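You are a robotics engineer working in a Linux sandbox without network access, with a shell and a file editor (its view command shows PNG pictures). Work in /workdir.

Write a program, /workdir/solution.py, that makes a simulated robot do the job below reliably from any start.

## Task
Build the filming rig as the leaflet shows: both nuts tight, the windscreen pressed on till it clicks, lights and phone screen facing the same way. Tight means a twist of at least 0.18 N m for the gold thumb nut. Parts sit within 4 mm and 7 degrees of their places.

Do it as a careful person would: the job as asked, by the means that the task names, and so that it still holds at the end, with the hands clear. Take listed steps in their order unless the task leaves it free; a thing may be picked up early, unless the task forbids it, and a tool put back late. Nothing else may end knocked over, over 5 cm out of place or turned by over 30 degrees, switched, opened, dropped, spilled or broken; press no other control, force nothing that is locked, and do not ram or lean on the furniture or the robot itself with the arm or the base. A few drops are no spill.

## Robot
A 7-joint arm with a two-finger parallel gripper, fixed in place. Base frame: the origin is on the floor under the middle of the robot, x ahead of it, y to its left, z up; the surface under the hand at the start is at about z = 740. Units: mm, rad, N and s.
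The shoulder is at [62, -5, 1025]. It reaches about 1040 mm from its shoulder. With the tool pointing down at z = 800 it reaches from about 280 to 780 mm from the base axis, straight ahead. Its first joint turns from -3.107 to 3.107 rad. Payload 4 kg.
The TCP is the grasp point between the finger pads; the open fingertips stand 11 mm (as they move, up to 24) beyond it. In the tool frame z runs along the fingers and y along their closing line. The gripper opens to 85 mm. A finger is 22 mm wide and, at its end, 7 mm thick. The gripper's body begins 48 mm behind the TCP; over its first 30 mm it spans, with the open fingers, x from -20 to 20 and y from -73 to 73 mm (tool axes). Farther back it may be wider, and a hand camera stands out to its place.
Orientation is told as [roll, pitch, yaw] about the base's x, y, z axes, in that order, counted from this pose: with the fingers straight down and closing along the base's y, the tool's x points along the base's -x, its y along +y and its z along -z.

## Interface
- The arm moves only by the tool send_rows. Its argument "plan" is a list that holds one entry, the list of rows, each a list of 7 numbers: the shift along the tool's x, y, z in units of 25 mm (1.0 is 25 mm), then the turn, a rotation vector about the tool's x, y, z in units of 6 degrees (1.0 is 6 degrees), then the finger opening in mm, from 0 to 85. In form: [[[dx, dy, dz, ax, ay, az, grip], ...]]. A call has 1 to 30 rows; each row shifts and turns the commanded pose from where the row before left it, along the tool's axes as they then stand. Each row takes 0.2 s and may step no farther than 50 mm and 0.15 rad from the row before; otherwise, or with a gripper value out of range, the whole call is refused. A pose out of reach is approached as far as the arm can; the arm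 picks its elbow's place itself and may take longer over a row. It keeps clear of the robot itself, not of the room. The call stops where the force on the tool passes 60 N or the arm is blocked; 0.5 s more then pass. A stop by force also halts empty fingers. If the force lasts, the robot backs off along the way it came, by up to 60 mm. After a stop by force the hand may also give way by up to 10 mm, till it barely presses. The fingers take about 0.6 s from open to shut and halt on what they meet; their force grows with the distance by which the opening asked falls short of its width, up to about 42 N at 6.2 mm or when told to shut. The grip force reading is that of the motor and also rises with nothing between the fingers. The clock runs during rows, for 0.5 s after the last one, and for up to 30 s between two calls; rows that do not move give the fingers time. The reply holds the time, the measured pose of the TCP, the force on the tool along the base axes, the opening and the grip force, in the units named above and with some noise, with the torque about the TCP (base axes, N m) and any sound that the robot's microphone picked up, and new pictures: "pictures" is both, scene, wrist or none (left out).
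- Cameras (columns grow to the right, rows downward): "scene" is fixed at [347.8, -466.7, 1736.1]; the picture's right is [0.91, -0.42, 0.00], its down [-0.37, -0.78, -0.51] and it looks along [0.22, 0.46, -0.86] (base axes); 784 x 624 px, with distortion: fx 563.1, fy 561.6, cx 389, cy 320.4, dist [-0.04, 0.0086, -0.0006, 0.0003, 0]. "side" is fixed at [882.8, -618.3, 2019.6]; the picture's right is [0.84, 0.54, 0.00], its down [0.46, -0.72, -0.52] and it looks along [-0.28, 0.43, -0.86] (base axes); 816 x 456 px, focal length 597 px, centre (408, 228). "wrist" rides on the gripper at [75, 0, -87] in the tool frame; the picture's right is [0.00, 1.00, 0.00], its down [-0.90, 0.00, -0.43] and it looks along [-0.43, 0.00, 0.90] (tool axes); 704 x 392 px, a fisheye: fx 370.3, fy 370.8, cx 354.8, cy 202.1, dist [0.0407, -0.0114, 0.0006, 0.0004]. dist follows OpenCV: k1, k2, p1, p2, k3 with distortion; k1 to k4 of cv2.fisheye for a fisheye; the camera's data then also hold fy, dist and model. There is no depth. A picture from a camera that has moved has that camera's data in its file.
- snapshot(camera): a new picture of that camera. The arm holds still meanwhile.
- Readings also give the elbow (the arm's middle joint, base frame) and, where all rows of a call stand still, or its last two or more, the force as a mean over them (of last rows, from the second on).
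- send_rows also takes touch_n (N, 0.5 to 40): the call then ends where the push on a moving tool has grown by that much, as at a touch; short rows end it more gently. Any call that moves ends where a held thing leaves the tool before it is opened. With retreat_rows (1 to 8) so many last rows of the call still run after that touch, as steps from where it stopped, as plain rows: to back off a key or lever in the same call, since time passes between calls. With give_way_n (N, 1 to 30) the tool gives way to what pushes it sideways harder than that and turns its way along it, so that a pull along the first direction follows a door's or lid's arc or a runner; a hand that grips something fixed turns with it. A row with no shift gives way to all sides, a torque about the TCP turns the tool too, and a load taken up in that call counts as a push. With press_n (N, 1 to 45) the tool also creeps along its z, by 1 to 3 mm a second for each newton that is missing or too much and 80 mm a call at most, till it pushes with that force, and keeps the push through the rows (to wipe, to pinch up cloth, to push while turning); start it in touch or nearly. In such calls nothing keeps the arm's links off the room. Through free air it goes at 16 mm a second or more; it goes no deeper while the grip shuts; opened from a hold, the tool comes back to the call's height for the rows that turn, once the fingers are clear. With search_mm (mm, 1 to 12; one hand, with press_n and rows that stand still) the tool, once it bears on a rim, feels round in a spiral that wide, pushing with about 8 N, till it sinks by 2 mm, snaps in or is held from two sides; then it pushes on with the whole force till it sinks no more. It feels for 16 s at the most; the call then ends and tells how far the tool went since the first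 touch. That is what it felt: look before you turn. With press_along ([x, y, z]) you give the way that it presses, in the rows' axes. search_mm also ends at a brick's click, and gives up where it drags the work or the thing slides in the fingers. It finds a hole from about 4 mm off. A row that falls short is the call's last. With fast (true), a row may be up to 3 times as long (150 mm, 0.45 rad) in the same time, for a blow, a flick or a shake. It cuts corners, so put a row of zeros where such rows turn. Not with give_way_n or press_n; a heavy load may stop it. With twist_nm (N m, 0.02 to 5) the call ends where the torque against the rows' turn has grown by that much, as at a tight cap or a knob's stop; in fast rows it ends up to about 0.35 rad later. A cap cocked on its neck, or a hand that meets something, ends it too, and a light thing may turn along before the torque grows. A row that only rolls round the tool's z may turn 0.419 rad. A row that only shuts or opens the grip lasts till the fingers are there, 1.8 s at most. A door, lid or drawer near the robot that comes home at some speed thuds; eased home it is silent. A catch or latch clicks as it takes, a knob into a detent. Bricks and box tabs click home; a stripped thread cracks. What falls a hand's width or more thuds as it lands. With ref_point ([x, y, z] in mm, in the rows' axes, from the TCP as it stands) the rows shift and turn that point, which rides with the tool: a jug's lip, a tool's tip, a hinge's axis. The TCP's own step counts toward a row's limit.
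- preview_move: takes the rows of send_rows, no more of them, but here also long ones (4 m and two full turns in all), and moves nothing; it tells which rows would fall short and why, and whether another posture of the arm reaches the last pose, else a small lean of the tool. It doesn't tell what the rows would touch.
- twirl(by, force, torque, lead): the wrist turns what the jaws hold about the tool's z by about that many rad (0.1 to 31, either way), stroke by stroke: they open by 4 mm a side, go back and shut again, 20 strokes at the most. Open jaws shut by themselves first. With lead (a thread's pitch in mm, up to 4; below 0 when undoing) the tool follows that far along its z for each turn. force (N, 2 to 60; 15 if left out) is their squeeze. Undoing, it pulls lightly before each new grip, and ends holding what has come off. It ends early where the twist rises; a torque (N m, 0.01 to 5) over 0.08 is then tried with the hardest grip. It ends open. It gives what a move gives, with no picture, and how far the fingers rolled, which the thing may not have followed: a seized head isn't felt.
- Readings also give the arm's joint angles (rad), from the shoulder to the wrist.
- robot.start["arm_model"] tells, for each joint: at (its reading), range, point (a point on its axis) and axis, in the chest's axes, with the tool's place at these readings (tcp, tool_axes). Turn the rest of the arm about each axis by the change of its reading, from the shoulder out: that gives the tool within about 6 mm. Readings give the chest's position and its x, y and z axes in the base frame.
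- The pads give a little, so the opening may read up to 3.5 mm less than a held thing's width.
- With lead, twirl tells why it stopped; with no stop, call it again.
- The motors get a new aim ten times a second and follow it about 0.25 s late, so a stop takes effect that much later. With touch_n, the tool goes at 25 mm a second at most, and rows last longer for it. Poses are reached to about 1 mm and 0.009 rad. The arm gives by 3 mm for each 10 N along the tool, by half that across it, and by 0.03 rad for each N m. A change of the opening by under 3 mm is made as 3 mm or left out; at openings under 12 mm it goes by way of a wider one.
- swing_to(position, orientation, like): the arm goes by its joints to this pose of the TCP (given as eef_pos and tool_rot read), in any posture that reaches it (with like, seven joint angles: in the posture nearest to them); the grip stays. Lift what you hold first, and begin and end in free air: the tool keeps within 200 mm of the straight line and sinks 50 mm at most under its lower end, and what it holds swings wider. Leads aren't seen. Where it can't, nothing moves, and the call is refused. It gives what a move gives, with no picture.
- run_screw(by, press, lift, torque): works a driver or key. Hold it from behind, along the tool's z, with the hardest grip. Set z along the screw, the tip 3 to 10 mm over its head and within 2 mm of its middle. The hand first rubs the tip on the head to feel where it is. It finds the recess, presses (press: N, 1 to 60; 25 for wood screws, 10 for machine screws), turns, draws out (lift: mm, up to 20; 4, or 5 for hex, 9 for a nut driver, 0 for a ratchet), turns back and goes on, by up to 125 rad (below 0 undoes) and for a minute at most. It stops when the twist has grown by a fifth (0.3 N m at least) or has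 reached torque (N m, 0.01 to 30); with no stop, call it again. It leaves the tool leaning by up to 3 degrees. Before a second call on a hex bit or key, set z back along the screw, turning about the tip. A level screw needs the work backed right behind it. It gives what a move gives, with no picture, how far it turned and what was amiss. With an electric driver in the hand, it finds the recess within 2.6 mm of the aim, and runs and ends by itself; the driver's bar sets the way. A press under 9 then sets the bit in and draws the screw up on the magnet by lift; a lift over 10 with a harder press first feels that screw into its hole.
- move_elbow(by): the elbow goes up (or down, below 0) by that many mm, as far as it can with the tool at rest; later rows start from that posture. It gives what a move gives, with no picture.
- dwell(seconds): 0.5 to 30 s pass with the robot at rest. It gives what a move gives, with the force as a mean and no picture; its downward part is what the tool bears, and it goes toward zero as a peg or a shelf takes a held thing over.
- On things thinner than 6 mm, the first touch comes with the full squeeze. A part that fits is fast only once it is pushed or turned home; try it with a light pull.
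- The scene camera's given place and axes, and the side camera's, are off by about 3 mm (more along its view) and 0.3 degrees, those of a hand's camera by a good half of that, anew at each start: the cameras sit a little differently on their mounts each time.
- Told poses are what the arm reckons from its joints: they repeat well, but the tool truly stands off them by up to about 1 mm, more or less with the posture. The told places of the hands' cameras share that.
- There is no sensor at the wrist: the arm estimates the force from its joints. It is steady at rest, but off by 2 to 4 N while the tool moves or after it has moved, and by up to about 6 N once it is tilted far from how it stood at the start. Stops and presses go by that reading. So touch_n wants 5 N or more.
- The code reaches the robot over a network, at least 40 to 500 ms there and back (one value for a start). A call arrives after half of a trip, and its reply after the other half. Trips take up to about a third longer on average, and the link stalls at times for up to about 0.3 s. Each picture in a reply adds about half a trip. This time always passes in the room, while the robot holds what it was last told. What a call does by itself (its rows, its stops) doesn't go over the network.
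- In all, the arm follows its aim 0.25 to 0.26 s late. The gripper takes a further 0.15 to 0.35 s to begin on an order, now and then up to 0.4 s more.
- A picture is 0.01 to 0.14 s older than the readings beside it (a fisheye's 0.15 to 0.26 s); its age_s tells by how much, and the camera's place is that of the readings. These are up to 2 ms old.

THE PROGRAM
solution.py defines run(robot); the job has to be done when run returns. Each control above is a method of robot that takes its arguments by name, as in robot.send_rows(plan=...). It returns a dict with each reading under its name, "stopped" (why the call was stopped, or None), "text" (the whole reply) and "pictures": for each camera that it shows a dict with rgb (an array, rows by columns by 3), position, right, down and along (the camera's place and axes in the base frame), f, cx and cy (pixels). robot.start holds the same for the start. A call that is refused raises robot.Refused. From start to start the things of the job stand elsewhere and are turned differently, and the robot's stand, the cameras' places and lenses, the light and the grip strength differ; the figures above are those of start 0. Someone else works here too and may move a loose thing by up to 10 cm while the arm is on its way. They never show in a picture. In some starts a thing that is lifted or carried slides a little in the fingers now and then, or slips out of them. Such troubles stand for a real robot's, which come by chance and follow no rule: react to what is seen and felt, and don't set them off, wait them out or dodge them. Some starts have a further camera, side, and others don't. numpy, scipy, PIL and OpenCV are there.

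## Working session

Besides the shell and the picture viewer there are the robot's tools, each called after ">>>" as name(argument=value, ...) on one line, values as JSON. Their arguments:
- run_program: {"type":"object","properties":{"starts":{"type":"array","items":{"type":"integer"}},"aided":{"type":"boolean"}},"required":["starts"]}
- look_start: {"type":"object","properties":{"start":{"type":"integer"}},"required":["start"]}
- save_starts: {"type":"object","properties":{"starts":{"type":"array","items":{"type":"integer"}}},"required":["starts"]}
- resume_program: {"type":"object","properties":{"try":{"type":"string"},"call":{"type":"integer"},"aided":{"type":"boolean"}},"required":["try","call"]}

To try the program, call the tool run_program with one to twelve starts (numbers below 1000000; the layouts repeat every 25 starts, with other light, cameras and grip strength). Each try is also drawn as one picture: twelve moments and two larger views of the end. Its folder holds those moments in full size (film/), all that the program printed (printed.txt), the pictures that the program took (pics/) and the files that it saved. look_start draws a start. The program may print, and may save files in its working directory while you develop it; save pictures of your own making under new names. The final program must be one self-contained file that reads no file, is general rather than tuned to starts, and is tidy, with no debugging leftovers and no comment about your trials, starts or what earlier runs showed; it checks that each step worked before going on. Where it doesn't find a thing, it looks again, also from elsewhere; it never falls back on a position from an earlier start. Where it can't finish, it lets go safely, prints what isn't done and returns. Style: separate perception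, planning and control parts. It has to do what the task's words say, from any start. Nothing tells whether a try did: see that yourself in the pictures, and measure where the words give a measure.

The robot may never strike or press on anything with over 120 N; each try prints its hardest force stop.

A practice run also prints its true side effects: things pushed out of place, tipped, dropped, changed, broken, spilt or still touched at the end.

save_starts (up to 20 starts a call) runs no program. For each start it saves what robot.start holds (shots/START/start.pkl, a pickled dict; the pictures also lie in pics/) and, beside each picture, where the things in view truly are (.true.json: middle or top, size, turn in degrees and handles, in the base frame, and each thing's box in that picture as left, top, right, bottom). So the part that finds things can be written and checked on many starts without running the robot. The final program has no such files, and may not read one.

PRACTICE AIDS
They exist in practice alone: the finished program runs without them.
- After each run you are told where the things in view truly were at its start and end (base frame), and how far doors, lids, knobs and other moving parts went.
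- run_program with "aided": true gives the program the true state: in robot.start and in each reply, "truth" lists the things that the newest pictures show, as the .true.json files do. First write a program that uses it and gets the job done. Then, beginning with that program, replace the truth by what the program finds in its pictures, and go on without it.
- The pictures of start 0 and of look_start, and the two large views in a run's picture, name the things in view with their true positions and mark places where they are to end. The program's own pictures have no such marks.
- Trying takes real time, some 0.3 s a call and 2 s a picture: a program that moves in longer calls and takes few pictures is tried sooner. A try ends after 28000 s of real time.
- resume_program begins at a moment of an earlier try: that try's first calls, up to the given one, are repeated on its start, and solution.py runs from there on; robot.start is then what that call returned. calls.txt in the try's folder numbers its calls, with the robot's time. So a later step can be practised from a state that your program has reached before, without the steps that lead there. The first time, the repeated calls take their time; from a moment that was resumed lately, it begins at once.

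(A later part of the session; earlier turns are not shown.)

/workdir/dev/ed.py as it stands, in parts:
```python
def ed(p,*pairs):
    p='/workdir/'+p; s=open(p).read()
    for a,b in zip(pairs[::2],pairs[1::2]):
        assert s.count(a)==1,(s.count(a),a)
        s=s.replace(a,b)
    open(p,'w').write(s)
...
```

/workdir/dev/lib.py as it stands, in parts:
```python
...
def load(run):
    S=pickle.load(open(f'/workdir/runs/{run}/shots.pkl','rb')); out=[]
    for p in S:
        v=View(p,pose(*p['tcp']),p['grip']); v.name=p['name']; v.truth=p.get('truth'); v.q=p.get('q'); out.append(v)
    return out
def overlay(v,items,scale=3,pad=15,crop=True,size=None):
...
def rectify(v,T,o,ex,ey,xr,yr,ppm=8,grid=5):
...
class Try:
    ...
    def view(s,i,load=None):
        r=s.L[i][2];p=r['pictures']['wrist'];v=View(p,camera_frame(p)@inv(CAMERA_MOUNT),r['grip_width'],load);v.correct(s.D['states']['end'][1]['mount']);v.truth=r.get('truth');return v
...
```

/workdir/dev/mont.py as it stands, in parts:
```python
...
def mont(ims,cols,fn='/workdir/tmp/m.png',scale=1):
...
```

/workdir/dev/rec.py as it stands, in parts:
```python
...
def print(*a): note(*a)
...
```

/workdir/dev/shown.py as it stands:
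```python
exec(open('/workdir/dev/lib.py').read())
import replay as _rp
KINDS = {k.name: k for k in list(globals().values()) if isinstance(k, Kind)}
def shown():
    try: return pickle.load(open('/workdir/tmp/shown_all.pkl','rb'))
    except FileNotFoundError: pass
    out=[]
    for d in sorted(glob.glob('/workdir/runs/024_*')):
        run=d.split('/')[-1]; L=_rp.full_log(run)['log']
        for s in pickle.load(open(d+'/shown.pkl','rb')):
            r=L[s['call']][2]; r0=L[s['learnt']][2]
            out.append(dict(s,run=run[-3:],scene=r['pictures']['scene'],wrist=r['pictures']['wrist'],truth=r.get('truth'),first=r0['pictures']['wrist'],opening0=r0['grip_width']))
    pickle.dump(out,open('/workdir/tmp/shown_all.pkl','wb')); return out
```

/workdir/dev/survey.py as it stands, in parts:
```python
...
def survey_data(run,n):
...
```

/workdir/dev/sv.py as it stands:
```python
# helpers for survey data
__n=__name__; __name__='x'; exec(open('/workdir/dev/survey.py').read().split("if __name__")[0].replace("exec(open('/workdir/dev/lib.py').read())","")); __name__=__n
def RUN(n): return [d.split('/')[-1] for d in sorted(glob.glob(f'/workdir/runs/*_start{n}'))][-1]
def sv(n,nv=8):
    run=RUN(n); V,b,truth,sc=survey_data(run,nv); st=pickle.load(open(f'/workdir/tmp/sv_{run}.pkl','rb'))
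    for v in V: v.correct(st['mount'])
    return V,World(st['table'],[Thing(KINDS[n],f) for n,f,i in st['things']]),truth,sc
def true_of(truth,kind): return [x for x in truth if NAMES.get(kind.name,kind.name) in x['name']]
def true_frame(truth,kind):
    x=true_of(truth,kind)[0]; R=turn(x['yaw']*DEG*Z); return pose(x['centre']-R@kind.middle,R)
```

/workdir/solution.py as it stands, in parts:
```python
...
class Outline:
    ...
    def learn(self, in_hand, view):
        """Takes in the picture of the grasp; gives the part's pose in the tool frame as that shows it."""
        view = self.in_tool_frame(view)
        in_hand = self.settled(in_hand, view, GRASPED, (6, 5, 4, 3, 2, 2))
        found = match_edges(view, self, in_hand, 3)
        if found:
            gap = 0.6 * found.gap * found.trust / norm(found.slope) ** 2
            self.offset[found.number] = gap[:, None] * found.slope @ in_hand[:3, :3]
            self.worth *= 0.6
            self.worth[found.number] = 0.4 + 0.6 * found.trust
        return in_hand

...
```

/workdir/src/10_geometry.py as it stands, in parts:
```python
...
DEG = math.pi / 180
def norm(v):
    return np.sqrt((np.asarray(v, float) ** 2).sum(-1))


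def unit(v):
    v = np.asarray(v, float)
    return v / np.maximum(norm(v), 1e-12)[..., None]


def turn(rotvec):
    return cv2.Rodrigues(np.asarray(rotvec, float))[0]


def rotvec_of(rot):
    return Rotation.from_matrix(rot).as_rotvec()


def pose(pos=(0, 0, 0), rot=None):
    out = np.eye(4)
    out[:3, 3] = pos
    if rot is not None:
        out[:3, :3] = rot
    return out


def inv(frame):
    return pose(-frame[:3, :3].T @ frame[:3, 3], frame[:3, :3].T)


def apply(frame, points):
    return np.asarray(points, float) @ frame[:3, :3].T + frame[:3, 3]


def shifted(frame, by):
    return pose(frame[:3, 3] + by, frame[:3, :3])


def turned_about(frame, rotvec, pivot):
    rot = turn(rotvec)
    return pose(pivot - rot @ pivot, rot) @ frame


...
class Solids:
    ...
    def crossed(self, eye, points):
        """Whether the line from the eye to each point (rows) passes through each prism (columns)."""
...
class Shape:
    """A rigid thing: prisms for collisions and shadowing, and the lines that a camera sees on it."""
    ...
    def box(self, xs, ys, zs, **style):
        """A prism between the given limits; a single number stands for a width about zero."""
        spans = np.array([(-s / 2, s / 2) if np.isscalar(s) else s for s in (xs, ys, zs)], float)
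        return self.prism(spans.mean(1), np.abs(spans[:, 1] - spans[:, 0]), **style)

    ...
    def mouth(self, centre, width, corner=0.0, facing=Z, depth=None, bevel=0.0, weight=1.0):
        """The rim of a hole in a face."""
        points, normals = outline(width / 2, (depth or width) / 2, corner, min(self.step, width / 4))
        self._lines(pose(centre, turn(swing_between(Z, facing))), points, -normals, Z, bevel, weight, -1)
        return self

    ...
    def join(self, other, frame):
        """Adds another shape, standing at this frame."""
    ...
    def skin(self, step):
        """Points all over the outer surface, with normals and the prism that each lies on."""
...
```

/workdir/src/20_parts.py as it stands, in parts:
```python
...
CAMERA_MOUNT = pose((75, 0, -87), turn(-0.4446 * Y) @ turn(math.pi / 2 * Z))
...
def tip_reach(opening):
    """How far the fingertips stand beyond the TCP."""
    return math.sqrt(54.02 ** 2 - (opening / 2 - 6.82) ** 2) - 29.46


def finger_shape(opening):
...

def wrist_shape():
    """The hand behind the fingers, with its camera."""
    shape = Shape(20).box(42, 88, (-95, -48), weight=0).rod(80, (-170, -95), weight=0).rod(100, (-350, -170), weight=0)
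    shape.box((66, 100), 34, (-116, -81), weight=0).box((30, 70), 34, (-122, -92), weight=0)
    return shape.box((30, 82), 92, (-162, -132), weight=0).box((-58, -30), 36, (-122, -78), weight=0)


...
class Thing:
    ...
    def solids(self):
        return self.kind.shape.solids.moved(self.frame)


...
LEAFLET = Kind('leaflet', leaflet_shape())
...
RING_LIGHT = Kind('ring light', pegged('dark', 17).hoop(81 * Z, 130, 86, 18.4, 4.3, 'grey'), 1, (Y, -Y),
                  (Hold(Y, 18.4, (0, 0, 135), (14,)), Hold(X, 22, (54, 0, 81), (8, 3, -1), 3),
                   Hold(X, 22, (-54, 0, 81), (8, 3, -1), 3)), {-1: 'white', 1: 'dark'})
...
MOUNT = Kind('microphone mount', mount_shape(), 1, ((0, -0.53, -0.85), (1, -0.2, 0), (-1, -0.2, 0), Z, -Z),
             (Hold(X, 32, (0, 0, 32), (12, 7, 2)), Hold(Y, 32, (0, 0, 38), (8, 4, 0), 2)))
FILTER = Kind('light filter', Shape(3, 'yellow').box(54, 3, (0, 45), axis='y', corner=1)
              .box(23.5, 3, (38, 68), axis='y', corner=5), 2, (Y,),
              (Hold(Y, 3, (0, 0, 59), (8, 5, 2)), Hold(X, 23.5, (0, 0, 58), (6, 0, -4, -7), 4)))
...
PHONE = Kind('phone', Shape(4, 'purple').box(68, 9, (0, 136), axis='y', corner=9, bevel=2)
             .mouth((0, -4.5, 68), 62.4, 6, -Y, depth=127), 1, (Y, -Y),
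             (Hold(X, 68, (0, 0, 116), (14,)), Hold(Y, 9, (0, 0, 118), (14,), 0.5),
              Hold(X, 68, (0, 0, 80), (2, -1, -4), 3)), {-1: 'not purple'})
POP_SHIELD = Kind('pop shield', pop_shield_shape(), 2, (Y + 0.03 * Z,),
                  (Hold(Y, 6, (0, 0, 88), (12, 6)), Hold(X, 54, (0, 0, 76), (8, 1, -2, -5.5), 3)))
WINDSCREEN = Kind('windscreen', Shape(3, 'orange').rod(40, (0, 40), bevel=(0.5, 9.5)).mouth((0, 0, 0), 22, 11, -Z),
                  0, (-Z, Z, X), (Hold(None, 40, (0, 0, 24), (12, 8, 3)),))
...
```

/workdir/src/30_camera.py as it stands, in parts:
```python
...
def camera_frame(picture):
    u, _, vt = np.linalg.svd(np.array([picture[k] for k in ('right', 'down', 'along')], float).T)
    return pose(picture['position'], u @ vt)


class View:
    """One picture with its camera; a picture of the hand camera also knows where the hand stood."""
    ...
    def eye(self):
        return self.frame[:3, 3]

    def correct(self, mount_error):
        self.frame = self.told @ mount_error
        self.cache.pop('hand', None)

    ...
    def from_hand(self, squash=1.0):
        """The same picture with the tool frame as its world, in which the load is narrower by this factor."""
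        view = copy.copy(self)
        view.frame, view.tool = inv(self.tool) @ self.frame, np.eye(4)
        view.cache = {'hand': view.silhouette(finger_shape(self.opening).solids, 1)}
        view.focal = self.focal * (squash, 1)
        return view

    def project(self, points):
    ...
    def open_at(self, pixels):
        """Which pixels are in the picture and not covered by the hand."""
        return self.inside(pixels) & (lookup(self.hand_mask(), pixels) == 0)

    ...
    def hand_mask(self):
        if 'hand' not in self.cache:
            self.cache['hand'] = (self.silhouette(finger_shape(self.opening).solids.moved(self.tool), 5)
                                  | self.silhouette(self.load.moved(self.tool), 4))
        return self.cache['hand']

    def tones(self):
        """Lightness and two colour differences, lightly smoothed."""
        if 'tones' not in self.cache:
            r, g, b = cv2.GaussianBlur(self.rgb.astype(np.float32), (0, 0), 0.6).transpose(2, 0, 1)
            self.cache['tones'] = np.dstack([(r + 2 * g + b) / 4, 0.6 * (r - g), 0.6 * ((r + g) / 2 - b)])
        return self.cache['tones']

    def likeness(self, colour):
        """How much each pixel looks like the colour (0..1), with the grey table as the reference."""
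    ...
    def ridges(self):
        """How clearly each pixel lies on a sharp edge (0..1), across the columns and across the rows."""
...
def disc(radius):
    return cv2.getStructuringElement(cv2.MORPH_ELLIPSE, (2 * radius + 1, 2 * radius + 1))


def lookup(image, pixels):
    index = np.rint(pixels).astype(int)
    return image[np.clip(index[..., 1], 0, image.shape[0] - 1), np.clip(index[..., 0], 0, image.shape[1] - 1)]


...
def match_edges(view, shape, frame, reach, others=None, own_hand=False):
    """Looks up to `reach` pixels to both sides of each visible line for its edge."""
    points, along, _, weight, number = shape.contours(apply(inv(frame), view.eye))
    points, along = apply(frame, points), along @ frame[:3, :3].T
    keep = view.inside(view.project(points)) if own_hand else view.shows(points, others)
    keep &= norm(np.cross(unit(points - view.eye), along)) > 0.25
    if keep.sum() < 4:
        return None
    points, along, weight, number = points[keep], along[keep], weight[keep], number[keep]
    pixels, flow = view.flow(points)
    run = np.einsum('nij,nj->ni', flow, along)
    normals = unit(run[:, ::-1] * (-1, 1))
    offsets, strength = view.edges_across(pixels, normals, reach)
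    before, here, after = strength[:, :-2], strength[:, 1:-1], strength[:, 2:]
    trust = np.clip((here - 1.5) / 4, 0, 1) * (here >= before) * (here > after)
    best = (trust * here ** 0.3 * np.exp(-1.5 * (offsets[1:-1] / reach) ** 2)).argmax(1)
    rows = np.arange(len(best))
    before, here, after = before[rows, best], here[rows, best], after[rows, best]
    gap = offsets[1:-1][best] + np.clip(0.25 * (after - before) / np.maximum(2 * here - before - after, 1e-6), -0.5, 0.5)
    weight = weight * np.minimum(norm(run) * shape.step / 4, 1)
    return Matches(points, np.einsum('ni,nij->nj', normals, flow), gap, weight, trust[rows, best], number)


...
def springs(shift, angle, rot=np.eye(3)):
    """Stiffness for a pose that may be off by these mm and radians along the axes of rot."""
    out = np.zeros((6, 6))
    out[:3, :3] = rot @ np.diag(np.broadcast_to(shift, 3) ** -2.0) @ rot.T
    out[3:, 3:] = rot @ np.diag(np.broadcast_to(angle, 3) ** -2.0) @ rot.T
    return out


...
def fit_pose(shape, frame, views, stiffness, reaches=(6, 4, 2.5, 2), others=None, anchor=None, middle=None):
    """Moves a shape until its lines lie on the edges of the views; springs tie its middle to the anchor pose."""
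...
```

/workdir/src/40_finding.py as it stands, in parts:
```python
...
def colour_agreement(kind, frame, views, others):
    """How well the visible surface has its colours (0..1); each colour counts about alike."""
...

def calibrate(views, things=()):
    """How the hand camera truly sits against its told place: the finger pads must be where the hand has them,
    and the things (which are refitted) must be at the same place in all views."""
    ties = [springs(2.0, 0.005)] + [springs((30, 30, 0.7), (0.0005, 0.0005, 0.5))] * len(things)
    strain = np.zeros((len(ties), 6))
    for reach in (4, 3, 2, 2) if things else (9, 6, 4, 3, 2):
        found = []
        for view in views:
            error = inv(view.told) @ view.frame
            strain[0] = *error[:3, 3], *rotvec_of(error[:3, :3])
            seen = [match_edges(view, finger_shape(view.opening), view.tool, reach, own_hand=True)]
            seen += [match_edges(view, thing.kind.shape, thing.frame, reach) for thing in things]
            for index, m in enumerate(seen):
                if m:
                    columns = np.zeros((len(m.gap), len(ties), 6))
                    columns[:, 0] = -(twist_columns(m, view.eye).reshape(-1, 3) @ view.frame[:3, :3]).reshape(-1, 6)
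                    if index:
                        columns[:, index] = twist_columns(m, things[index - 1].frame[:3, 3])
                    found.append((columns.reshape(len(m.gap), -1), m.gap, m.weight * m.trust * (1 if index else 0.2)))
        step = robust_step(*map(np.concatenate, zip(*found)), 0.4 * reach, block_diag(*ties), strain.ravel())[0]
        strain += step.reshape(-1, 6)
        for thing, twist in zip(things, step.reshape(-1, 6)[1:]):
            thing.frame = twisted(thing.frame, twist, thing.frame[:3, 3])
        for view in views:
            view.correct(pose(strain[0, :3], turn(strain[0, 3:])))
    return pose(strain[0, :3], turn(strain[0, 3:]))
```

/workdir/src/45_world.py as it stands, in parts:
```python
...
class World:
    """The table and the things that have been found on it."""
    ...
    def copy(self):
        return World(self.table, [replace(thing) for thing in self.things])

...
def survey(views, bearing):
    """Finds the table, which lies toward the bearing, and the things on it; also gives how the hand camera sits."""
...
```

```bash
cd /workdir; export OMP_NUM_THREADS=1 OPENBLAS_NUM_THREADS=1; cat > tmp/a.py <<'E'
exec(open('/workdir/dev/shown.py').read())
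S=shown(); errs={}
def align(view,shape,reaches):
    fit=fit_pose(shape,np.eye(4),[view],springs((3,3,5),0.005,view.frame[:3,:3]),reaches,middle=view.eye)
    return inv(view.told)@inv(fit.frame)@view.frame,fit
ims=[]
for s in S:
    if s['run'] not in errs:
        T=Try('024_start'+s['run']); 
        exec(open('/workdir/dev/sv.py').read())
        fn='/workdir/tmp/w024_%s.pkl'%s['run']
        try: st=pickle.load(open(fn,'rb'))
        except FileNotFoundError:
            V,b,_,_=survey_data('024_start'+s['run'],8); W,M=survey(V,b); st=(W.table,[(t.kind.name,t.frame) for t in W.things]); pickle.dump(st,open(fn,'wb'))
        W=World(st[0],[Thing(KINDS[n],f) for n,f in st[1]])
        r=T.L[0][2]; v=View(r['pictures']['scene'],camera_frame(r['pictures']['wrist'])@inv(CAMERA_MOUNT),85)
        sh=Shape(8)
        for t in W.things:
            if t.kind is not LEAFLET: sh.join(t.kind.shape,t.frame)
        t0=time.time(); E,fit=align(v,sh,(9,7,5,4,3,2,2)); errs[s['run']]=E
        print(s['run'],E[:3,3],rotvec_of(E[:3,:3])/DEG,'score %.2f'%fit.score,'%.1fs'%(time.time()-t0), 'sig',np.sqrt(np.diag(np.linalg.inv(fit.normal)))*[1,1,1,57,57,57])
    kind=KINDS[s['kind']]; out=[]
    for E in (np.eye(4),errs[s['run']]):
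        v=View(s['scene'],s['tool'],s['opening']); v.correct(E); v=v.from_hand()
        f=fit_pose(kind.shape,s['in_hand'],[v],springs((6,6,.1),.0001,v.frame[:3,:3]),(8,6,4,3,2,2)); out.append(((f.frame[:3,3]-s['in_hand'][:3,3])@v.frame[:3,:2]).round(1))
    if kind in (RING_LIGHT,POP_SHIELD,FILTER,PHONE): print('   ',kind.name[:6],*out,'%.2f'%f.score,end=';' if kind is not PHONE else '\n')
    if kind in (POP_SHIELD,FILTER):
        ims.append(overlay(v,[(kind.shape,s['in_hand']),(finger_shape(s['opening']),np.eye(4))],size=380))
mont(ims,4)
E
python3 tmp/a.py; cat tmp/sall.out
```

```text
150 [-0.45 -5.38 -0.78] [-0.19 -0.15  0.08] score 0.81 0.8s sig [1.42 0.55 1.6  0.04 0.06 0.02]
    light  [1.7 1.5] [-1.6 -0.2] 0.65;    phone [3.1 0.5] [-0.3 -1. ] 0.65
151 [ 5.53 -0.55 -0.1 ] [-0.41 -0.09 -0.36] score 0.77 0.4s sig [1.41 0.77 1.47 0.04 0.05 0.02]
    ring l [-2.5 -8.7] [ 2.5 -1. ] 0.80;    pop sh [-2.6 -9.4] [ 2.4 -2.4] 0.89;    light  [-2.7 -8.9] [ 2.1 -2. ] 0.77;    phone [-3.6 -6.7] [ 2.5 -2.1] 0.90
154 [ 0.58 -1.8  -4.66] [-0.14 -0.1  -0.21] score 0.80 0.4s sig [0.6  0.22 0.58 0.03 0.04 0.01]
    ring l [-0.8 -0.9] [-0.6 -1.9] 0.78;    pop sh [-1.1 -2. ] [-0.9 -1.7] 0.84;    light  [-2.4 -1.3] [-1.9 -1.6] 0.71;    phone [-1.7  2.9] [-0.7 -0.1] 0.75
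161 [-3.18 -0.05 -0.21] [-0.21 -0.1  -0.21] score 0.78 0.4s sig [0.93 0.45 0.75 0.04 0.06 0.02]
    ring l [ 2.4 -3.3] [-1.1 -1.3] 0.78;    pop sh [ 1.8 -2.6] [-1.8 -0.8] 0.80;    light  [ 1.7 -1.8] [-1.9 -0.1] 0.76;    phone [ 2.1 -2.9] [-1.5 -1. ] 0.90
168 [ 2.19 -1.33 -4.01] [-0.07 -0.13  0.17] score 0.80 0.4s sig [0.85 0.69 0.72 0.05 0.05 0.02]
    ring l [-0.5 -3.6] [ 0.3 -2.8] 0.84;    pop sh [-2.5  2.5] [-1.7  2.8] 0.43;    light  [-1.8  1.7] [-0.2  0.6] 0.41;    phone [-0.4 -2.6] [ 0.3 -2.9] 0.79
171 [ 0.76 -4.12 -0.64] [ 0.05 -0.    0.11] score 0.73 0.3s sig [0.69 0.32 0.68 0.03 0.04 0.02]
    ring l [-0.4  3. ] [ 0.3 -1.6] 0.77;    pop sh [-0.4  2.7] [ 0.3 -1.9] 0.81;    light  [-0.9  2.5] [-0.2 -2.1] 0.70;    phone [-0.6  3.4] [ 0.3 -1.1] 0.62
start103 43s  | ERR fill light e1 t-0 y-42 | low 
start112 60s    | low microphone 0.60/0.74
start118 46s    | low pop shield 0.60/0.64, fill light 0.54/0.74
start120 43s    | low fill light 0.56/0.75
```

View /workdir/tmp/m.png

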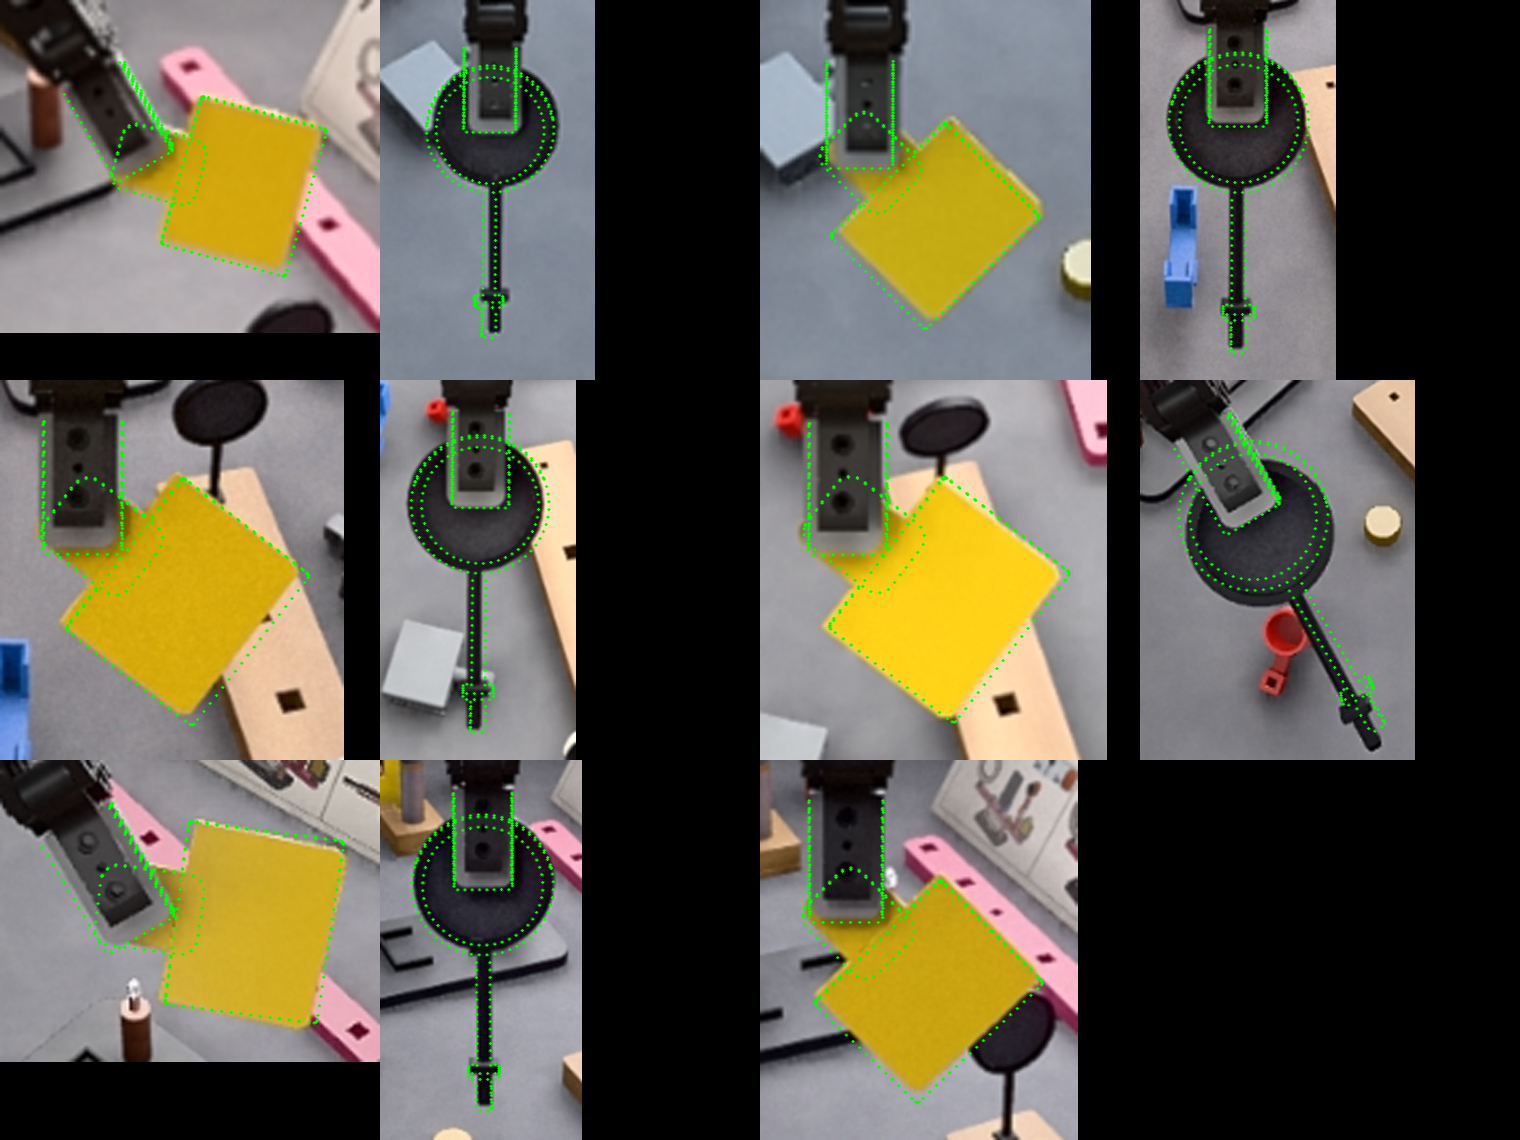

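```bash
cd /workdir; export OMP_NUM_THREADS=1 OPENBLAS_NUM_THREADS=1; cat > tmp/a.py <<'E'
exec(open('/workdir/dev/shown.py').read())
S=shown(); ims=[]
for s in S:
    kind=KINDS[s['kind']]
    if kind not in (RING_LIGHT,PHONE) or s['run'] not in('154','161','168'): continue
    v=View(s['scene'],s['tool'],s['opening']).from_hand()
    f=fit_pose(kind.shape,s['in_hand'],[v],springs((6,6,.1),.0001,v.frame[:3,:3]),(8,6,4,3,2,2))
    v.frame=shifted(v.frame,s['in_hand'][:3,3]-f.frame[:3,3])
    side=np.sign(v.eye[1]); tip=tip_reach(s['opening']); print(s['run'],kind.name,unit(v.eye),s['opening'])
    ims.append(rectify(v,np.eye(4),(0,side*(s['opening']/2+7),tip),X,-Z,(-30,30),(-10,75),ppm=8))
mont(ims,3)
E
python3 tmp/a.py
```

```text
154 ring light [ 0.    0.99 -0.11] 18.0
154 phone [ 0.    0.99 -0.11] 68.0
161 ring light [-0.01  0.99 -0.1 ] 18.0
161 phone [-0.01  0.99 -0.1 ] 67.9
168 ring light [ 0.1   0.99 -0.07] 18.1
168 phone [ 0.1   0.99 -0.07] 68.0
```

View /workdir/tmp/m.png

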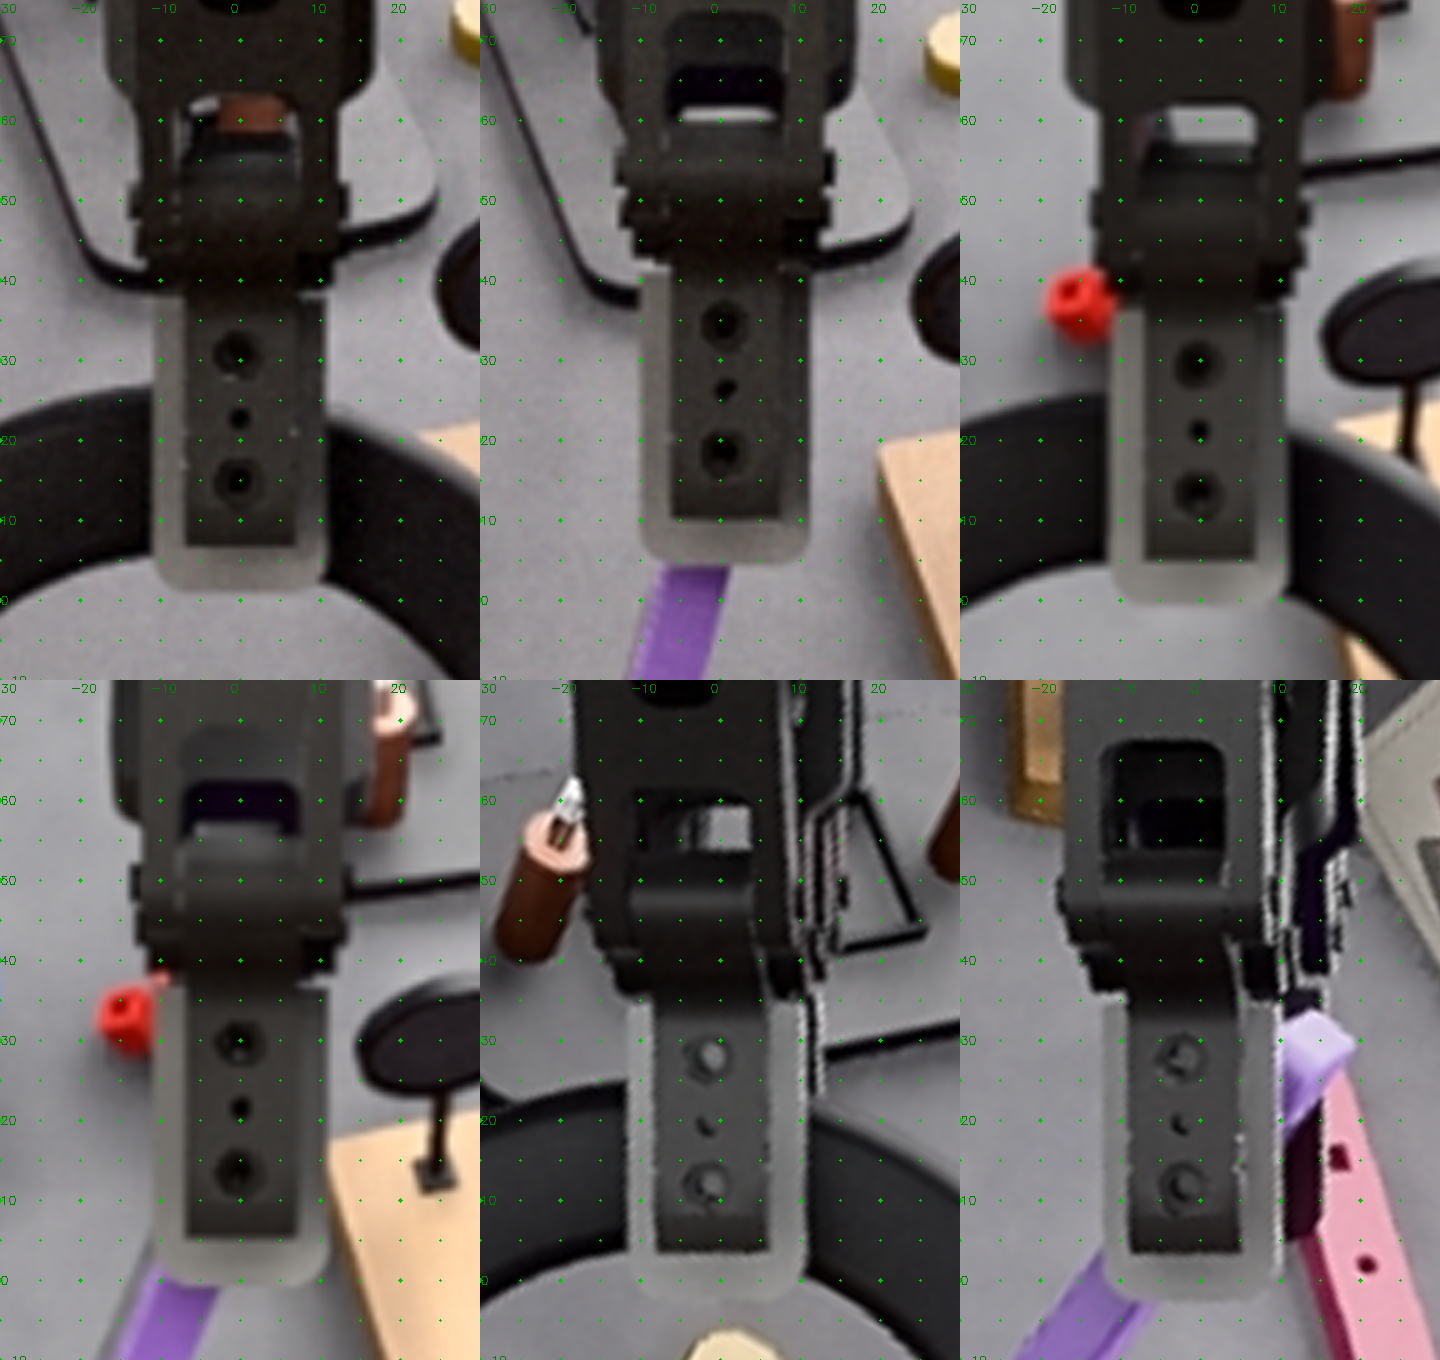

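```bash
cd /workdir; export OMP_NUM_THREADS=1 OPENBLAS_NUM_THREADS=1; cp -r src tmp/src_v22; cat > tmp/e.py <<'E'
exec(open('/workdir/dev/ed.py').read())
ed('src/20_parts.py','''def wrist_shape():''','''def finger_back_shape(opening):
    """What is seen of the fingers from outside, along their closing line."""
    shape, tip, back = Shape(2), tip_reach(opening), opening / 2 + 7
    for side in (1, -1):
        shape.box(22, (side * (back - 2), side * back), (tip - 37.3, tip), axis='y', corner=4)
        shape.box(14, (side * back, side * (back + 3)), (tip - 45, tip - 5.7))
        shape.box(25, (side * back, side * (back + 15)), (tip - 60, tip - 38), weight=0.4)
        for screw in (14, 30):
            shape.mouth((0, side * (back + 5), tip - screw), 6, 3, side * Y)
    return shape


def wrist_shape():''')
ed('src/40_finding.py','''def calibrate(views, things=()):''','''def calibrate_fixed(view, things):
    """How a fixed camera truly sits against its told place: it must see the things where they have been found."""
    shape = Shape(4)
    for thing in things:
        shape.join(thing.kind.shape, thing.frame)
    fit = fit_pose(shape, np.eye(4), [view], springs(4, 0.005), (9, 7, 5, 4, 3, 2, 2), middle=view.eye)
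    return inv(fit.frame @ view.told) @ view.told


def calibrate(views, things=()):''')
E
python3 tmp/e.py; cat > src/48_load.py <<'E'

# =====================================================================================
# Perception: the part in the fingers
# =====================================================================================

PAD_MIDDLE = 10 * Z
GRASPED = springs((0.4, 0.15, 0.05), (0.008, 0.005, 0.012))
HELD = springs((0.4, 0.15, 0.05), (0.002, 0.005, 0.004))
SLID = springs((0.4, 0.2, 0.3), (0.006, 0.005, 0.006))
SHOWN = springs((2, 0.2, 2), (0.006, 0.03, 0.015))
SLIDES = np.array([(x, 0, z) for x in np.linspace(-15, 15, 51) for z in range(-10, 21)])
FINE_SLIDES = np.array([(x, 0, z) for x in np.linspace(-0.4, 0.4, 5) for z in np.linspace(-0.6, 0.6, 5)])
PIVOTS = [0] + [side * angle for angle in (1.5, 3, 5, 7, 9, 12, 15, 19, 24, 30) for side in (1, -1)]
FINE_PIVOTS, SPINS = np.linspace(-39, 39, 53), range(-30, 31, 2)


def edge_support(shape, view, ridges, frame, slides):
    """For each slide from this pose: how much of the shape's lines lies on edges, and how much is in sight.
    A line counts by how far a slide moves it across itself."""
    points, along, _, weight, _ = shape.contours(apply(inv(frame), view.eye))
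    points = apply(frame, points)
    flow = view.flow(points)[1]
    run = np.einsum('nij,nj->ni', flow, along @ frame[:3, :3].T)
    normals = unit(run[:, ::-1] * (-1, 1))
    telling = 0.04 + norm(np.einsum('ni,nij->nj', normals, flow)[:, ::2]) / 3
    pixels = view.project(points + slides[:, None]).astype(np.float32)
    weight = weight * np.minimum(norm(run) * shape.step / 4, 1) * telling * view.open_at(pixels)
    hits = (cv2.remap(ridges, pixels, None, cv2.INTER_LINEAR) * normals ** 2).sum(2)
    return (weight * (hits - 0.2)).sum(1), weight.sum(1)


def off_colour(kind, view, frame, slides):
    """For each slide from this pose: the share of a part's surface that is seen in a wrong colour."""
    eye = apply(inv(frame), view.eye)
    some = np.random.default_rng(0).permutation(len(kind.skin))[:150]
    some = some[(unit(eye - kind.skin[some]) * kind.normals[some]).sum(1) > 0.15]
    some = some[~kind.shape.solids.crossed(eye, kind.skin[some] + 1.5 * kind.normals[some]).any(1)]
    wrong = np.zeros(len(slides))
    for colour in np.unique(kind.paint[some]):
        pixels = view.project(apply(frame, kind.skin[some[kind.paint[some] == colour]]) + slides[:, None])
        wrong += ((1.0 - lookup(view.likeness(colour), pixels)) * view.open_at(pixels)).sum(1, dtype=float)
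    return wrong / max(len(some), 1)


def lined_up(view):
    """A fixed camera's view with the tool frame as its world, in line with the backs of the fingers."""
    view, shape, slides = view.from_hand(), finger_back_shape(view.opening), SLIDES[norm(SLIDES) < 7]
    view.hand_mask()[:] = 0
    support = edge_support(shape, view, view.ridges(), np.eye(4), slides)[0]
    fit = fit_pose(shape, pose(slides[support.argmax()]), [view], springs((1, 0.01, 1), 1e-4), (2, 2))
    view.frame = inv(fit.frame) @ view.frame
    return view.from_hand()


class Outline:
    """A held part's lines, corrected by what a picture of the hand camera has shown of them."""

    def __init__(self, kind):
        self.kind, self.step = kind, kind.shape.step
        count = len(kind.shape.lines) + 2 * len(kind.shape.barrels)
        self.offset, self.worth = np.zeros((count, 3)), np.ones(count)

    def contours(self, eye):
        point, along, out, weight, number = self.kind.shape.contours(eye)
        return point + self.offset[number], along, out, weight * self.worth[number], number

    def in_tool_frame(self, view):
        return view.from_hand(view.opening / self.kind.size[0] if self.kind is WINDSCREEN else 1)

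    def settled(self, in_hand, views, stiffness, reaches=(4, 3, 2, 2)):
        return fit_pose(self, in_hand, views, stiffness, reaches, middle=apply(inv(in_hand), PAD_MIDDLE)).frame

    def correct(self, in_hand, view):
        found = match_edges(view, self, in_hand, 3)
        if found:
            gap = 0.6 * found.gap * found.trust / norm(found.slope) ** 2
            self.offset[found.number] = gap[:, None] * found.slope @ in_hand[:3, :3]
            self.worth *= 0.6
            self.worth[found.number] = 0.4 + 0.6 * found.trust

    def learn(self, in_hand, view):
        """Takes in the picture of the grasp; gives the part's pose in the tool frame as that shows it."""
        view = self.in_tool_frame(view)
        in_hand = self.settled(in_hand, [view], GRASPED, (6, 5, 4, 3, 2, 2))
        self.correct(in_hand, view)
        return in_hand

    def is_there(self, in_hand, view):
        return colour_agreement(self.kind, in_hand, [self.in_tool_frame(view)], None) > 0.2

    def likeliest(self, in_hand, view, pivots, doubt):
        """The pose, slid and pivoted between the pads, that best explains the view; `doubt` weighs against large changes.
        Also tells whether it is clearly better than no change."""
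        sharp = view.ridges()
        scale = math.sqrt(20 * edge_support(self, view, sharp, in_hand, SLIDES)[1].max() + 1)

        def merit(frame, angle, slides, ridges=sharp):
            unlikely = doubt * (norm(slides) + 3 * abs(angle) ** 0.75) + 0.15 * off_colour(self.kind, view, frame, slides)
            return edge_support(self, view, ridges, frame, slides)[0] / scale - unlikely

        guesses = []
        for angle in pivots:
            frame = turned_about(in_hand, angle * DEG * Y, PAD_MIDDLE)
            coarse = merit(frame, angle, SLIDES)
            for _ in range(2 if angle else 8):
                slides = SLIDES[coarse.argmax()] + FINE_SLIDES
                coarse[norm(SLIDES - slides.mean(0)) < 1.5] = -np.inf
                fine = merit(frame, angle, slides)
                guesses.append((fine.max(), frame, angle, slides[[fine.argmax()]]))
        _, frame, angle, slide = max(guesses, key=lambda guess: guess[0])
        firm, lenient = self.settled(in_hand, [view], HELD), cv2.dilate(sharp, disc(1))
        return shifted(frame, slide[0]), merit(frame, angle, slide, lenient) > 1.1 * merit(firm, 0, 0 * slide, lenient) + 0.01

    def locate(self, in_hand, view):
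        """Where the hand camera sees the part in the tool frame now, and whether it has slid from where it sat."""
        view = self.in_tool_frame(view)
        frame, slid = self.likeliest(in_hand, view, PIVOTS, 0.005)
        return (self.settled(frame, [view], SLID), True) if slid else (self.settled(in_hand, [view], HELD), False)

    def measure(self, in_hand, view, side_view):
        """Takes in a picture of the hand camera and one from the side; gives the part's pose in the tool frame."""
        views = [self.in_tool_frame(view), lined_up(side_view)]
        frame = self.likeliest(in_hand, views[1], FINE_PIVOTS, 0.0005)[0]
        frame = self.settled(frame, views[1:], SHOWN, (3, 2, 2))
        if self.kind is MOUNT:
            lenient = [cv2.dilate(view.ridges(), disc(1)) for view in views]
            frame = max((frame @ pose(rot=turn(spin * DEG * Z)) for spin in SPINS), key=lambda spun: sum(
                edge_support(self, view, ridges, spun, FINE_SLIDES)[0].mean() for view, ridges in zip(views, lenient)))
        frame = self.settled(frame, views, SLID, (3, 2, 2))
        self.correct(frame, views[0])
        return frame
E
cat > dev/showtest.py <<'E'
exec(open('/workdir/dev/shown.py').read())
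S=shown(); errs={}; ims=[]; rng=np.random.default_rng(int(sys.argv[1])); S.sort(key=lambda s:s['kind'])
for s in S:
    if sys.argv[2:] and not any(k in s['kind'] for k in sys.argv[2:]): continue
    if s['run'] not in errs:
        T=Try('024_start'+s['run']); st=pickle.load(open('/workdir/tmp/w024_%s.pkl'%s['run'],'rb'))
        r=T.L[0][2]; v=View(r['pictures']['scene'],camera_frame(r['pictures']['wrist'])@inv(CAMERA_MOUNT),85)
        errs[s['run']]=calibrate_fixed(v,[Thing(KINDS[n],f) for n,f in st[1]])
    kind=KINDS[s['kind']]; v=View(s['scene'],s['tool'],s['opening']); v.correct(errs[s['run']])
    w=View(s['wrist'],s['tool'],s['opening']); w.correct(s['mount']); h=s['in_hand']
    g=turned_about(shifted(h,(rng.uniform(-8,8),0,rng.uniform(-10,3))),rng.uniform(-20,20)*DEG*Y,PAD_MIDDLE)
    t0=time.time(); f=Outline(kind).measure(g,w,v); lu=lined_up(v); foot=kind.skin[:,2].min()*Z
    print(s['run'],kind.name[-8:],'foot',(apply(f,foot)-apply(h,foot)).round(1),(rotvec_of(f[:3,:3]@h[:3,:3].T)/DEG).round(1),'cam',(lu.eye-v.from_hand().eye)[::2].round(1),'%.0fs'%(time.time()-t0),flush=True)
    ims.append(overlay(lu,[(kind.shape,f),(finger_back_shape(s['opening']),np.eye(4))],size=300,pad=5))
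mont(ims,6,'/workdir/tmp/m%s.png'%sys.argv[1])
E
python3 dev/showtest.py 1 ring pop filter fill mount > tmp/o1.txt 2>&1 & python3 dev/showtest.py 2 phone wind nut batt bar > tmp/o2.txt 2>&1; wait; cat tmp/o1.txt; grep -v mount tmp/o2.txt
```

```text
150 ll light foot [ 1.3  0.2 -0.9] [-0.1  0.5 -0.1] cam [1.2 0.2] 3s
151 ll light foot [ 0.1 -0.1 -1.4] [-0.1 -0.4 -0.1] cam [-2.5 -0.3] 3s
154 ll light foot [ 0.8 -0.1 -0.3] [-0.2  0.3  0.1] cam [1.  2.7] 3s
161 ll light foot [ 0.2  0.1 -0.6] [-0.1  0.1 -0. ] cam [1.6 1.1] 3s
171 ll light foot [-0.1  0.   0.8] [ 0.2 -0.1  0.2] cam [0.1 2.1] 4s
150 t filter foot [-0.3  0.2 -6.1] [0.1 0.5 0.3] cam [ 0.9 -5.1] 2s
151 t filter foot [0.1 0.3 2.7] [-0.3  0.8  0.2] cam [-2.3  5. ] 2s
154 t filter foot [-0.8  0.2  0.6] [0.1 0.  0.1] cam [1.2 2.3] 2s
161 t filter foot [-0.4  0.1  1. ] [0.1 0.2 0.1] cam [1.3 1.2] 2s
168 t filter foot [-2.7  0.2  2.7] [-0.  -4.1  0.1] cam [-1.4  1. ] 2s
171 t filter foot [-0.7  0.1 -0.3] [-0.  -0.8  0.1] cam [-0.   1.9] 2s
151 ne mount foot [ 0.5  0.  -0.8] [ 4.8  1.  -4. ] cam [-2.4  0. ] 3s
154 ne mount foot [-0.2 -0.1  0.4] [-0.   0.   0.1] cam [1.  2.4] 2s
161 ne mount foot [0.1 0.  0.1] [-0.1  0.3  0. ] cam [1.4 1.2] 2s
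168 ne mount foot [ 0.2 -0.1 -1.4] [ 0.1 -0.  -0.1] cam [-1.5  1.2] 2s
171 ne mount foot [-0.4 -0.4  0.8] [0.2 0.1 0.3] cam [0.1 2.1] 3s
151 p shield foot [ 0.3 -0.  -2.4] [-0.   0.2  0. ] cam [-2.2 -0.1] 2s
154 p shield foot [ 0.1 -0.4  0.4] [ 0.2 -0.   0.1] cam [1.  2.2] 2s
161 p shield foot [-0.  -0.4  0.2] [0.2 0.1 0. ] cam [1.5 1.1] 2s
168 p shield foot [-5.8 -0.8  7.5] [ 0.4 -2.2 -0.1] cam [-1.5  1.2] 2s
171 p shield foot [ 0.  -0.2 -0.4] [ 0.1 -0.1  0. ] cam [-0.   1.8] 2s
151 ng light foot [ 0.7 -0.3 -1. ] [0.1 0.4 0.1] cam [-2.3 -0.2] 3s
154 ng light foot [ 0.2 -0.9  0.5] [ 0.3 -0.1  0.1] cam [0.9 2.4] 3s
161 ng light foot [ 0.4 -1.1  0.2] [0.4 0.1 0.3] cam [1.3 1.3] 3s
168 ng light foot [-0.  -0.2 -1. ] [0.1 0.  0.1] cam [-1.9  1.3] 3s
171 ng light foot [-0.  -0.3  0. ] [ 0.1 -0.1 -0. ] cam [0.1 2. ] 4s
151 bar foot [ 0.2 -0.3 -2.2] [ 0.6 -0.3  0.3] cam [-1.2 -1.9] 4s
154 bar foot [-0.  -0.2  0.7] [ 0.5 -0.1  0.1] cam [1.  2.3] 3s
161 bar foot [-0.5 -0.1  0.4] [ 0.7 -0.2  0.2] cam [1.4 1.1] 3s
168 bar foot [-0.1 -0.1 -0.4] [ 0.4 -0.2 -0. ] cam [-1.6  1.4] 3s
171 bar foot [-0.5 -0.1  1. ] [ 0.3 -0.2  0.2] cam [0.1 2.3] 3s
150 battery foot [1.3 0.4 4.3] [-0.1  0.   0. ] cam [1.1 5. ] 1s
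151 battery foot [ 0. -0.  0.] [-0.1  0.3 -0. ] cam [-2.5  0.2] 1s
154 battery foot [-0.3 -0.   1.4] [-0.1 -0.1  0.1] cam [0.9 2.6] 1s
161 battery foot [-0.1  0.   0.1] [-0.1 -0.8 -0. ] cam [1.2 0.9] 1s
168 battery foot [ 1.1  0.  -1.8] [-0.2  2.2 -0. ] cam [-1.4  1.4] 1s
171 battery foot [-0.4  0.   1.8] [ 0.2 -0.5  0.2] cam [0.2 2.1] 1s
151 crophone foot [ 2.1  0.3 -3.9] [-0.1  0.7 -0. ] cam [-2.4 -0. ] 2s
154 crophone foot [-0.6 -0.3 -1.9] [ 0.1 -1.5 -0. ] cam [1.2 2.3] 2s
161 crophone foot [-1.2 -0.  -1.3] [-0.  -0.3  0. ] cam [1.1 1. ] 1s
168 crophone foot [ 1.3 -0.1 -2.7] [ 0.   0.6 -0. ] cam [-1.8  1.5] 1s
171 crophone foot [ 0.2 -0.  -1. ] [-0.  -0.1 -0. ] cam [0.2 2.1] 1s
150 phone foot [ 0.9  0.6 -1. ] [-0.  -0.8 -0.7] cam [1.3 0.2] 2s
151 phone foot [-0.  -0.1 -0.8] [ 0.1 -0.2 -0.1] cam [-2.5 -0.1] 2s
154 phone foot [-1.2 -0.2  8.8] [0.  0.4 0.3] cam [1.  2.2] 2s
161 phone foot [-0.9 -0.   2.2] [-0.  -0.1  0.2] cam [1.3 1.3] 2s
168 phone foot [ 1.1  0.4 -1.7] [ 0.  -0.2 -0.3] cam [-1.   0.9] 2s
171 phone foot [-0.1 -0.3  0.4] [ 0.3  0.1 -0.5] cam [0.  1.8] 2s
151 e cradle foot [ 0.5  0.  -3. ] [-0.   0.8  0.2] cam [-2.8 -0.7] 5s
154 e cradle foot [ 0.5  0.  -0.6] [ 0.  -0.1 -0.2] cam [1.2 2. ] 4s
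161 e cradle foot [24.3 -0.3  7.9] [ 0.2 17.  -0.5] cam [1.4 0.3] 4s
168 e cradle foot [ 0.5 -0.1 -1.5] [ 0.1 -0.3  0.2] cam [-1.   0.8] 4s
171 e cradle foot [ 0.2 -0.1 -0.2] [0.1 0.1 0.2] cam [0.  1.9] 4s
151 humb nut foot [ 0.4 -0.  -1.1] [0. 1. 0.] cam [-2.5 -0.2] 1s
154 humb nut foot [-0.9 -0.1  1.1] [ 0.1 -1.3  0. ] cam [1.  2.4] 1s
161 humb nut foot [ 0.4 -0.1  0.1] [ 0.1  2.6 -0. ] cam [1.2 1.3] 1s
168 humb nut foot [-2.  0. -2.] [  0.  -11.6   0. ] cam [-1.7  1.7] 1s
171 humb nut foot [-0.2  0.   0.3] [-0.  -0.9 -0. ] cam [0.  2.1] 1s
150 ndscreen foot [ 1.3 -0.1 -1. ] [ 0.   1.8 -0.1] cam [0.9 0.7] 1s
151 ndscreen foot [-0.4 -0.  -1.6] [ 0.  -0.1  0. ] cam [-2.4 -0. ] 1s
154 ndscreen foot [0.2 0.  0.8] [-0.   0.2 -0. ] cam [1.1 2.4] 1s
161 ndscreen foot [ 1.2  0.1 -1.2] [-0.   0.4 -0. ] cam [1.2 1.3] 1s
168 ndscreen foot [ 0.8 -0.  -1.1] [-0.  -0.6 -0. ] cam [-1.9  1.4] 1s
171 ndscreen foot [ 0.6  0.  -0.6] [-0.  -0.1 -0. ] cam [-0.1  2.2] 1s
```

```bash
cd /workdir; export OMP_NUM_THREADS=1 OPENBLAS_NUM_THREADS=1; cat > tmp/a.py <<'E'
exec(open('/workdir/dev/shown.py').read())
S=shown(); errs={}
TRUE={'150':(1.1,.2),'151':(-2.4,-.1),'154':(1.,2.3),'161':(1.3,1.2),'168':(-1.6,1.3),'171':(.1,2.)}
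slides=np.array([(x,0,z) for x in np.arange(-7,7.1,.5) for z in np.arange(-9,9.1,.5)]); R=[]
for s in S:
    if s['run'] not in errs:
        T=Try('024_start'+s['run']); st=pickle.load(open('/workdir/tmp/w024_%s.pkl'%s['run'],'rb'))
        r=T.L[0][2]; v=View(r['pictures']['scene'],camera_frame(r['pictures']['wrist'])@inv(CAMERA_MOUNT),85)
        errs[s['run']]=calibrate_fixed(v,[Thing(KINDS[n],f) for n,f in st[1]])
    v=View(s['scene'],s['tool'],s['opening']); v.correct(errs[s['run']]); v=v.from_hand(); v.hand_mask()[:]=0
    tr=-np.array([TRUE[s['run']][0],0,TRUE[s['run']][1]]); near=norm(slides-tr)<2
    e=edge_support(finger_back_shape(v.opening),v,v.ridges(),np.eye(4),slides); e=e[0]/e[1].max()
    x,up=np.mgrid[-10:10.1:.5,1:44:.5].reshape(2,-1)
    k=np.hypot(np.maximum(abs(x)-6,0),np.maximum(5-up,0))<=4; x,up=x[k],up[k]
    light=((abs(x)>7)|(up<5.7))&(up<37.5)
    P=np.column_stack([x,0*x+np.sign(v.eye[1])*(v.opening/2+8),tip_reach(v.opening)-up])
    L=np.log(cv2.remap(v.tones()[...,0].copy(),v.project(P+slides[:,None]).astype(np.float32),None,cv2.INTER_LINEAR)+10)
    n=unit(L-L.mean(1,keepdims=True))@unit(light-light.mean())
    R.append([[c[near].max()-c[~near].max(),*(slides[c.argmax()]-tr)[::2]] for c in (e,n,e+n,e+2*n)])
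R=np.array(R)
for i,nm in enumerate(('edge','ncc','sum','e+2n')): print(nm,'margins',np.sort(R[:,i,0])[:8].round(3),'median',np.median(R[:,i,0]).round(2),'err med',np.median(R[:,i,1:],0),'p90',np.percentile(abs(R[:,i,1:]),90,axis=0))
E
python3 tmp/a.py
```

```text
edge margins [-0.01 -0.   -0.    0.    0.    0.01  0.01  0.02] median 0.07 err med [ 0.1 -0.1] p90 [0.37 0.5 ]
ncc margins [-0.    0.    0.01  0.01  0.01  0.01  0.01  0.01] median 0.03 err med [0.6 0.2] p90 [1.1 0.8]
sum margins [0.01 0.04 0.06 0.06 0.07 0.07 0.08 0.09] median 0.14 err med [ 0.1 -0.1] p90 [0.3 0.4]
e+2n margins [0.01 0.07 0.08 0.09 0.1  0.1  0.11 0.11] median 0.18 err med [0.1 0. ] p90 [0.3  0.47]
```

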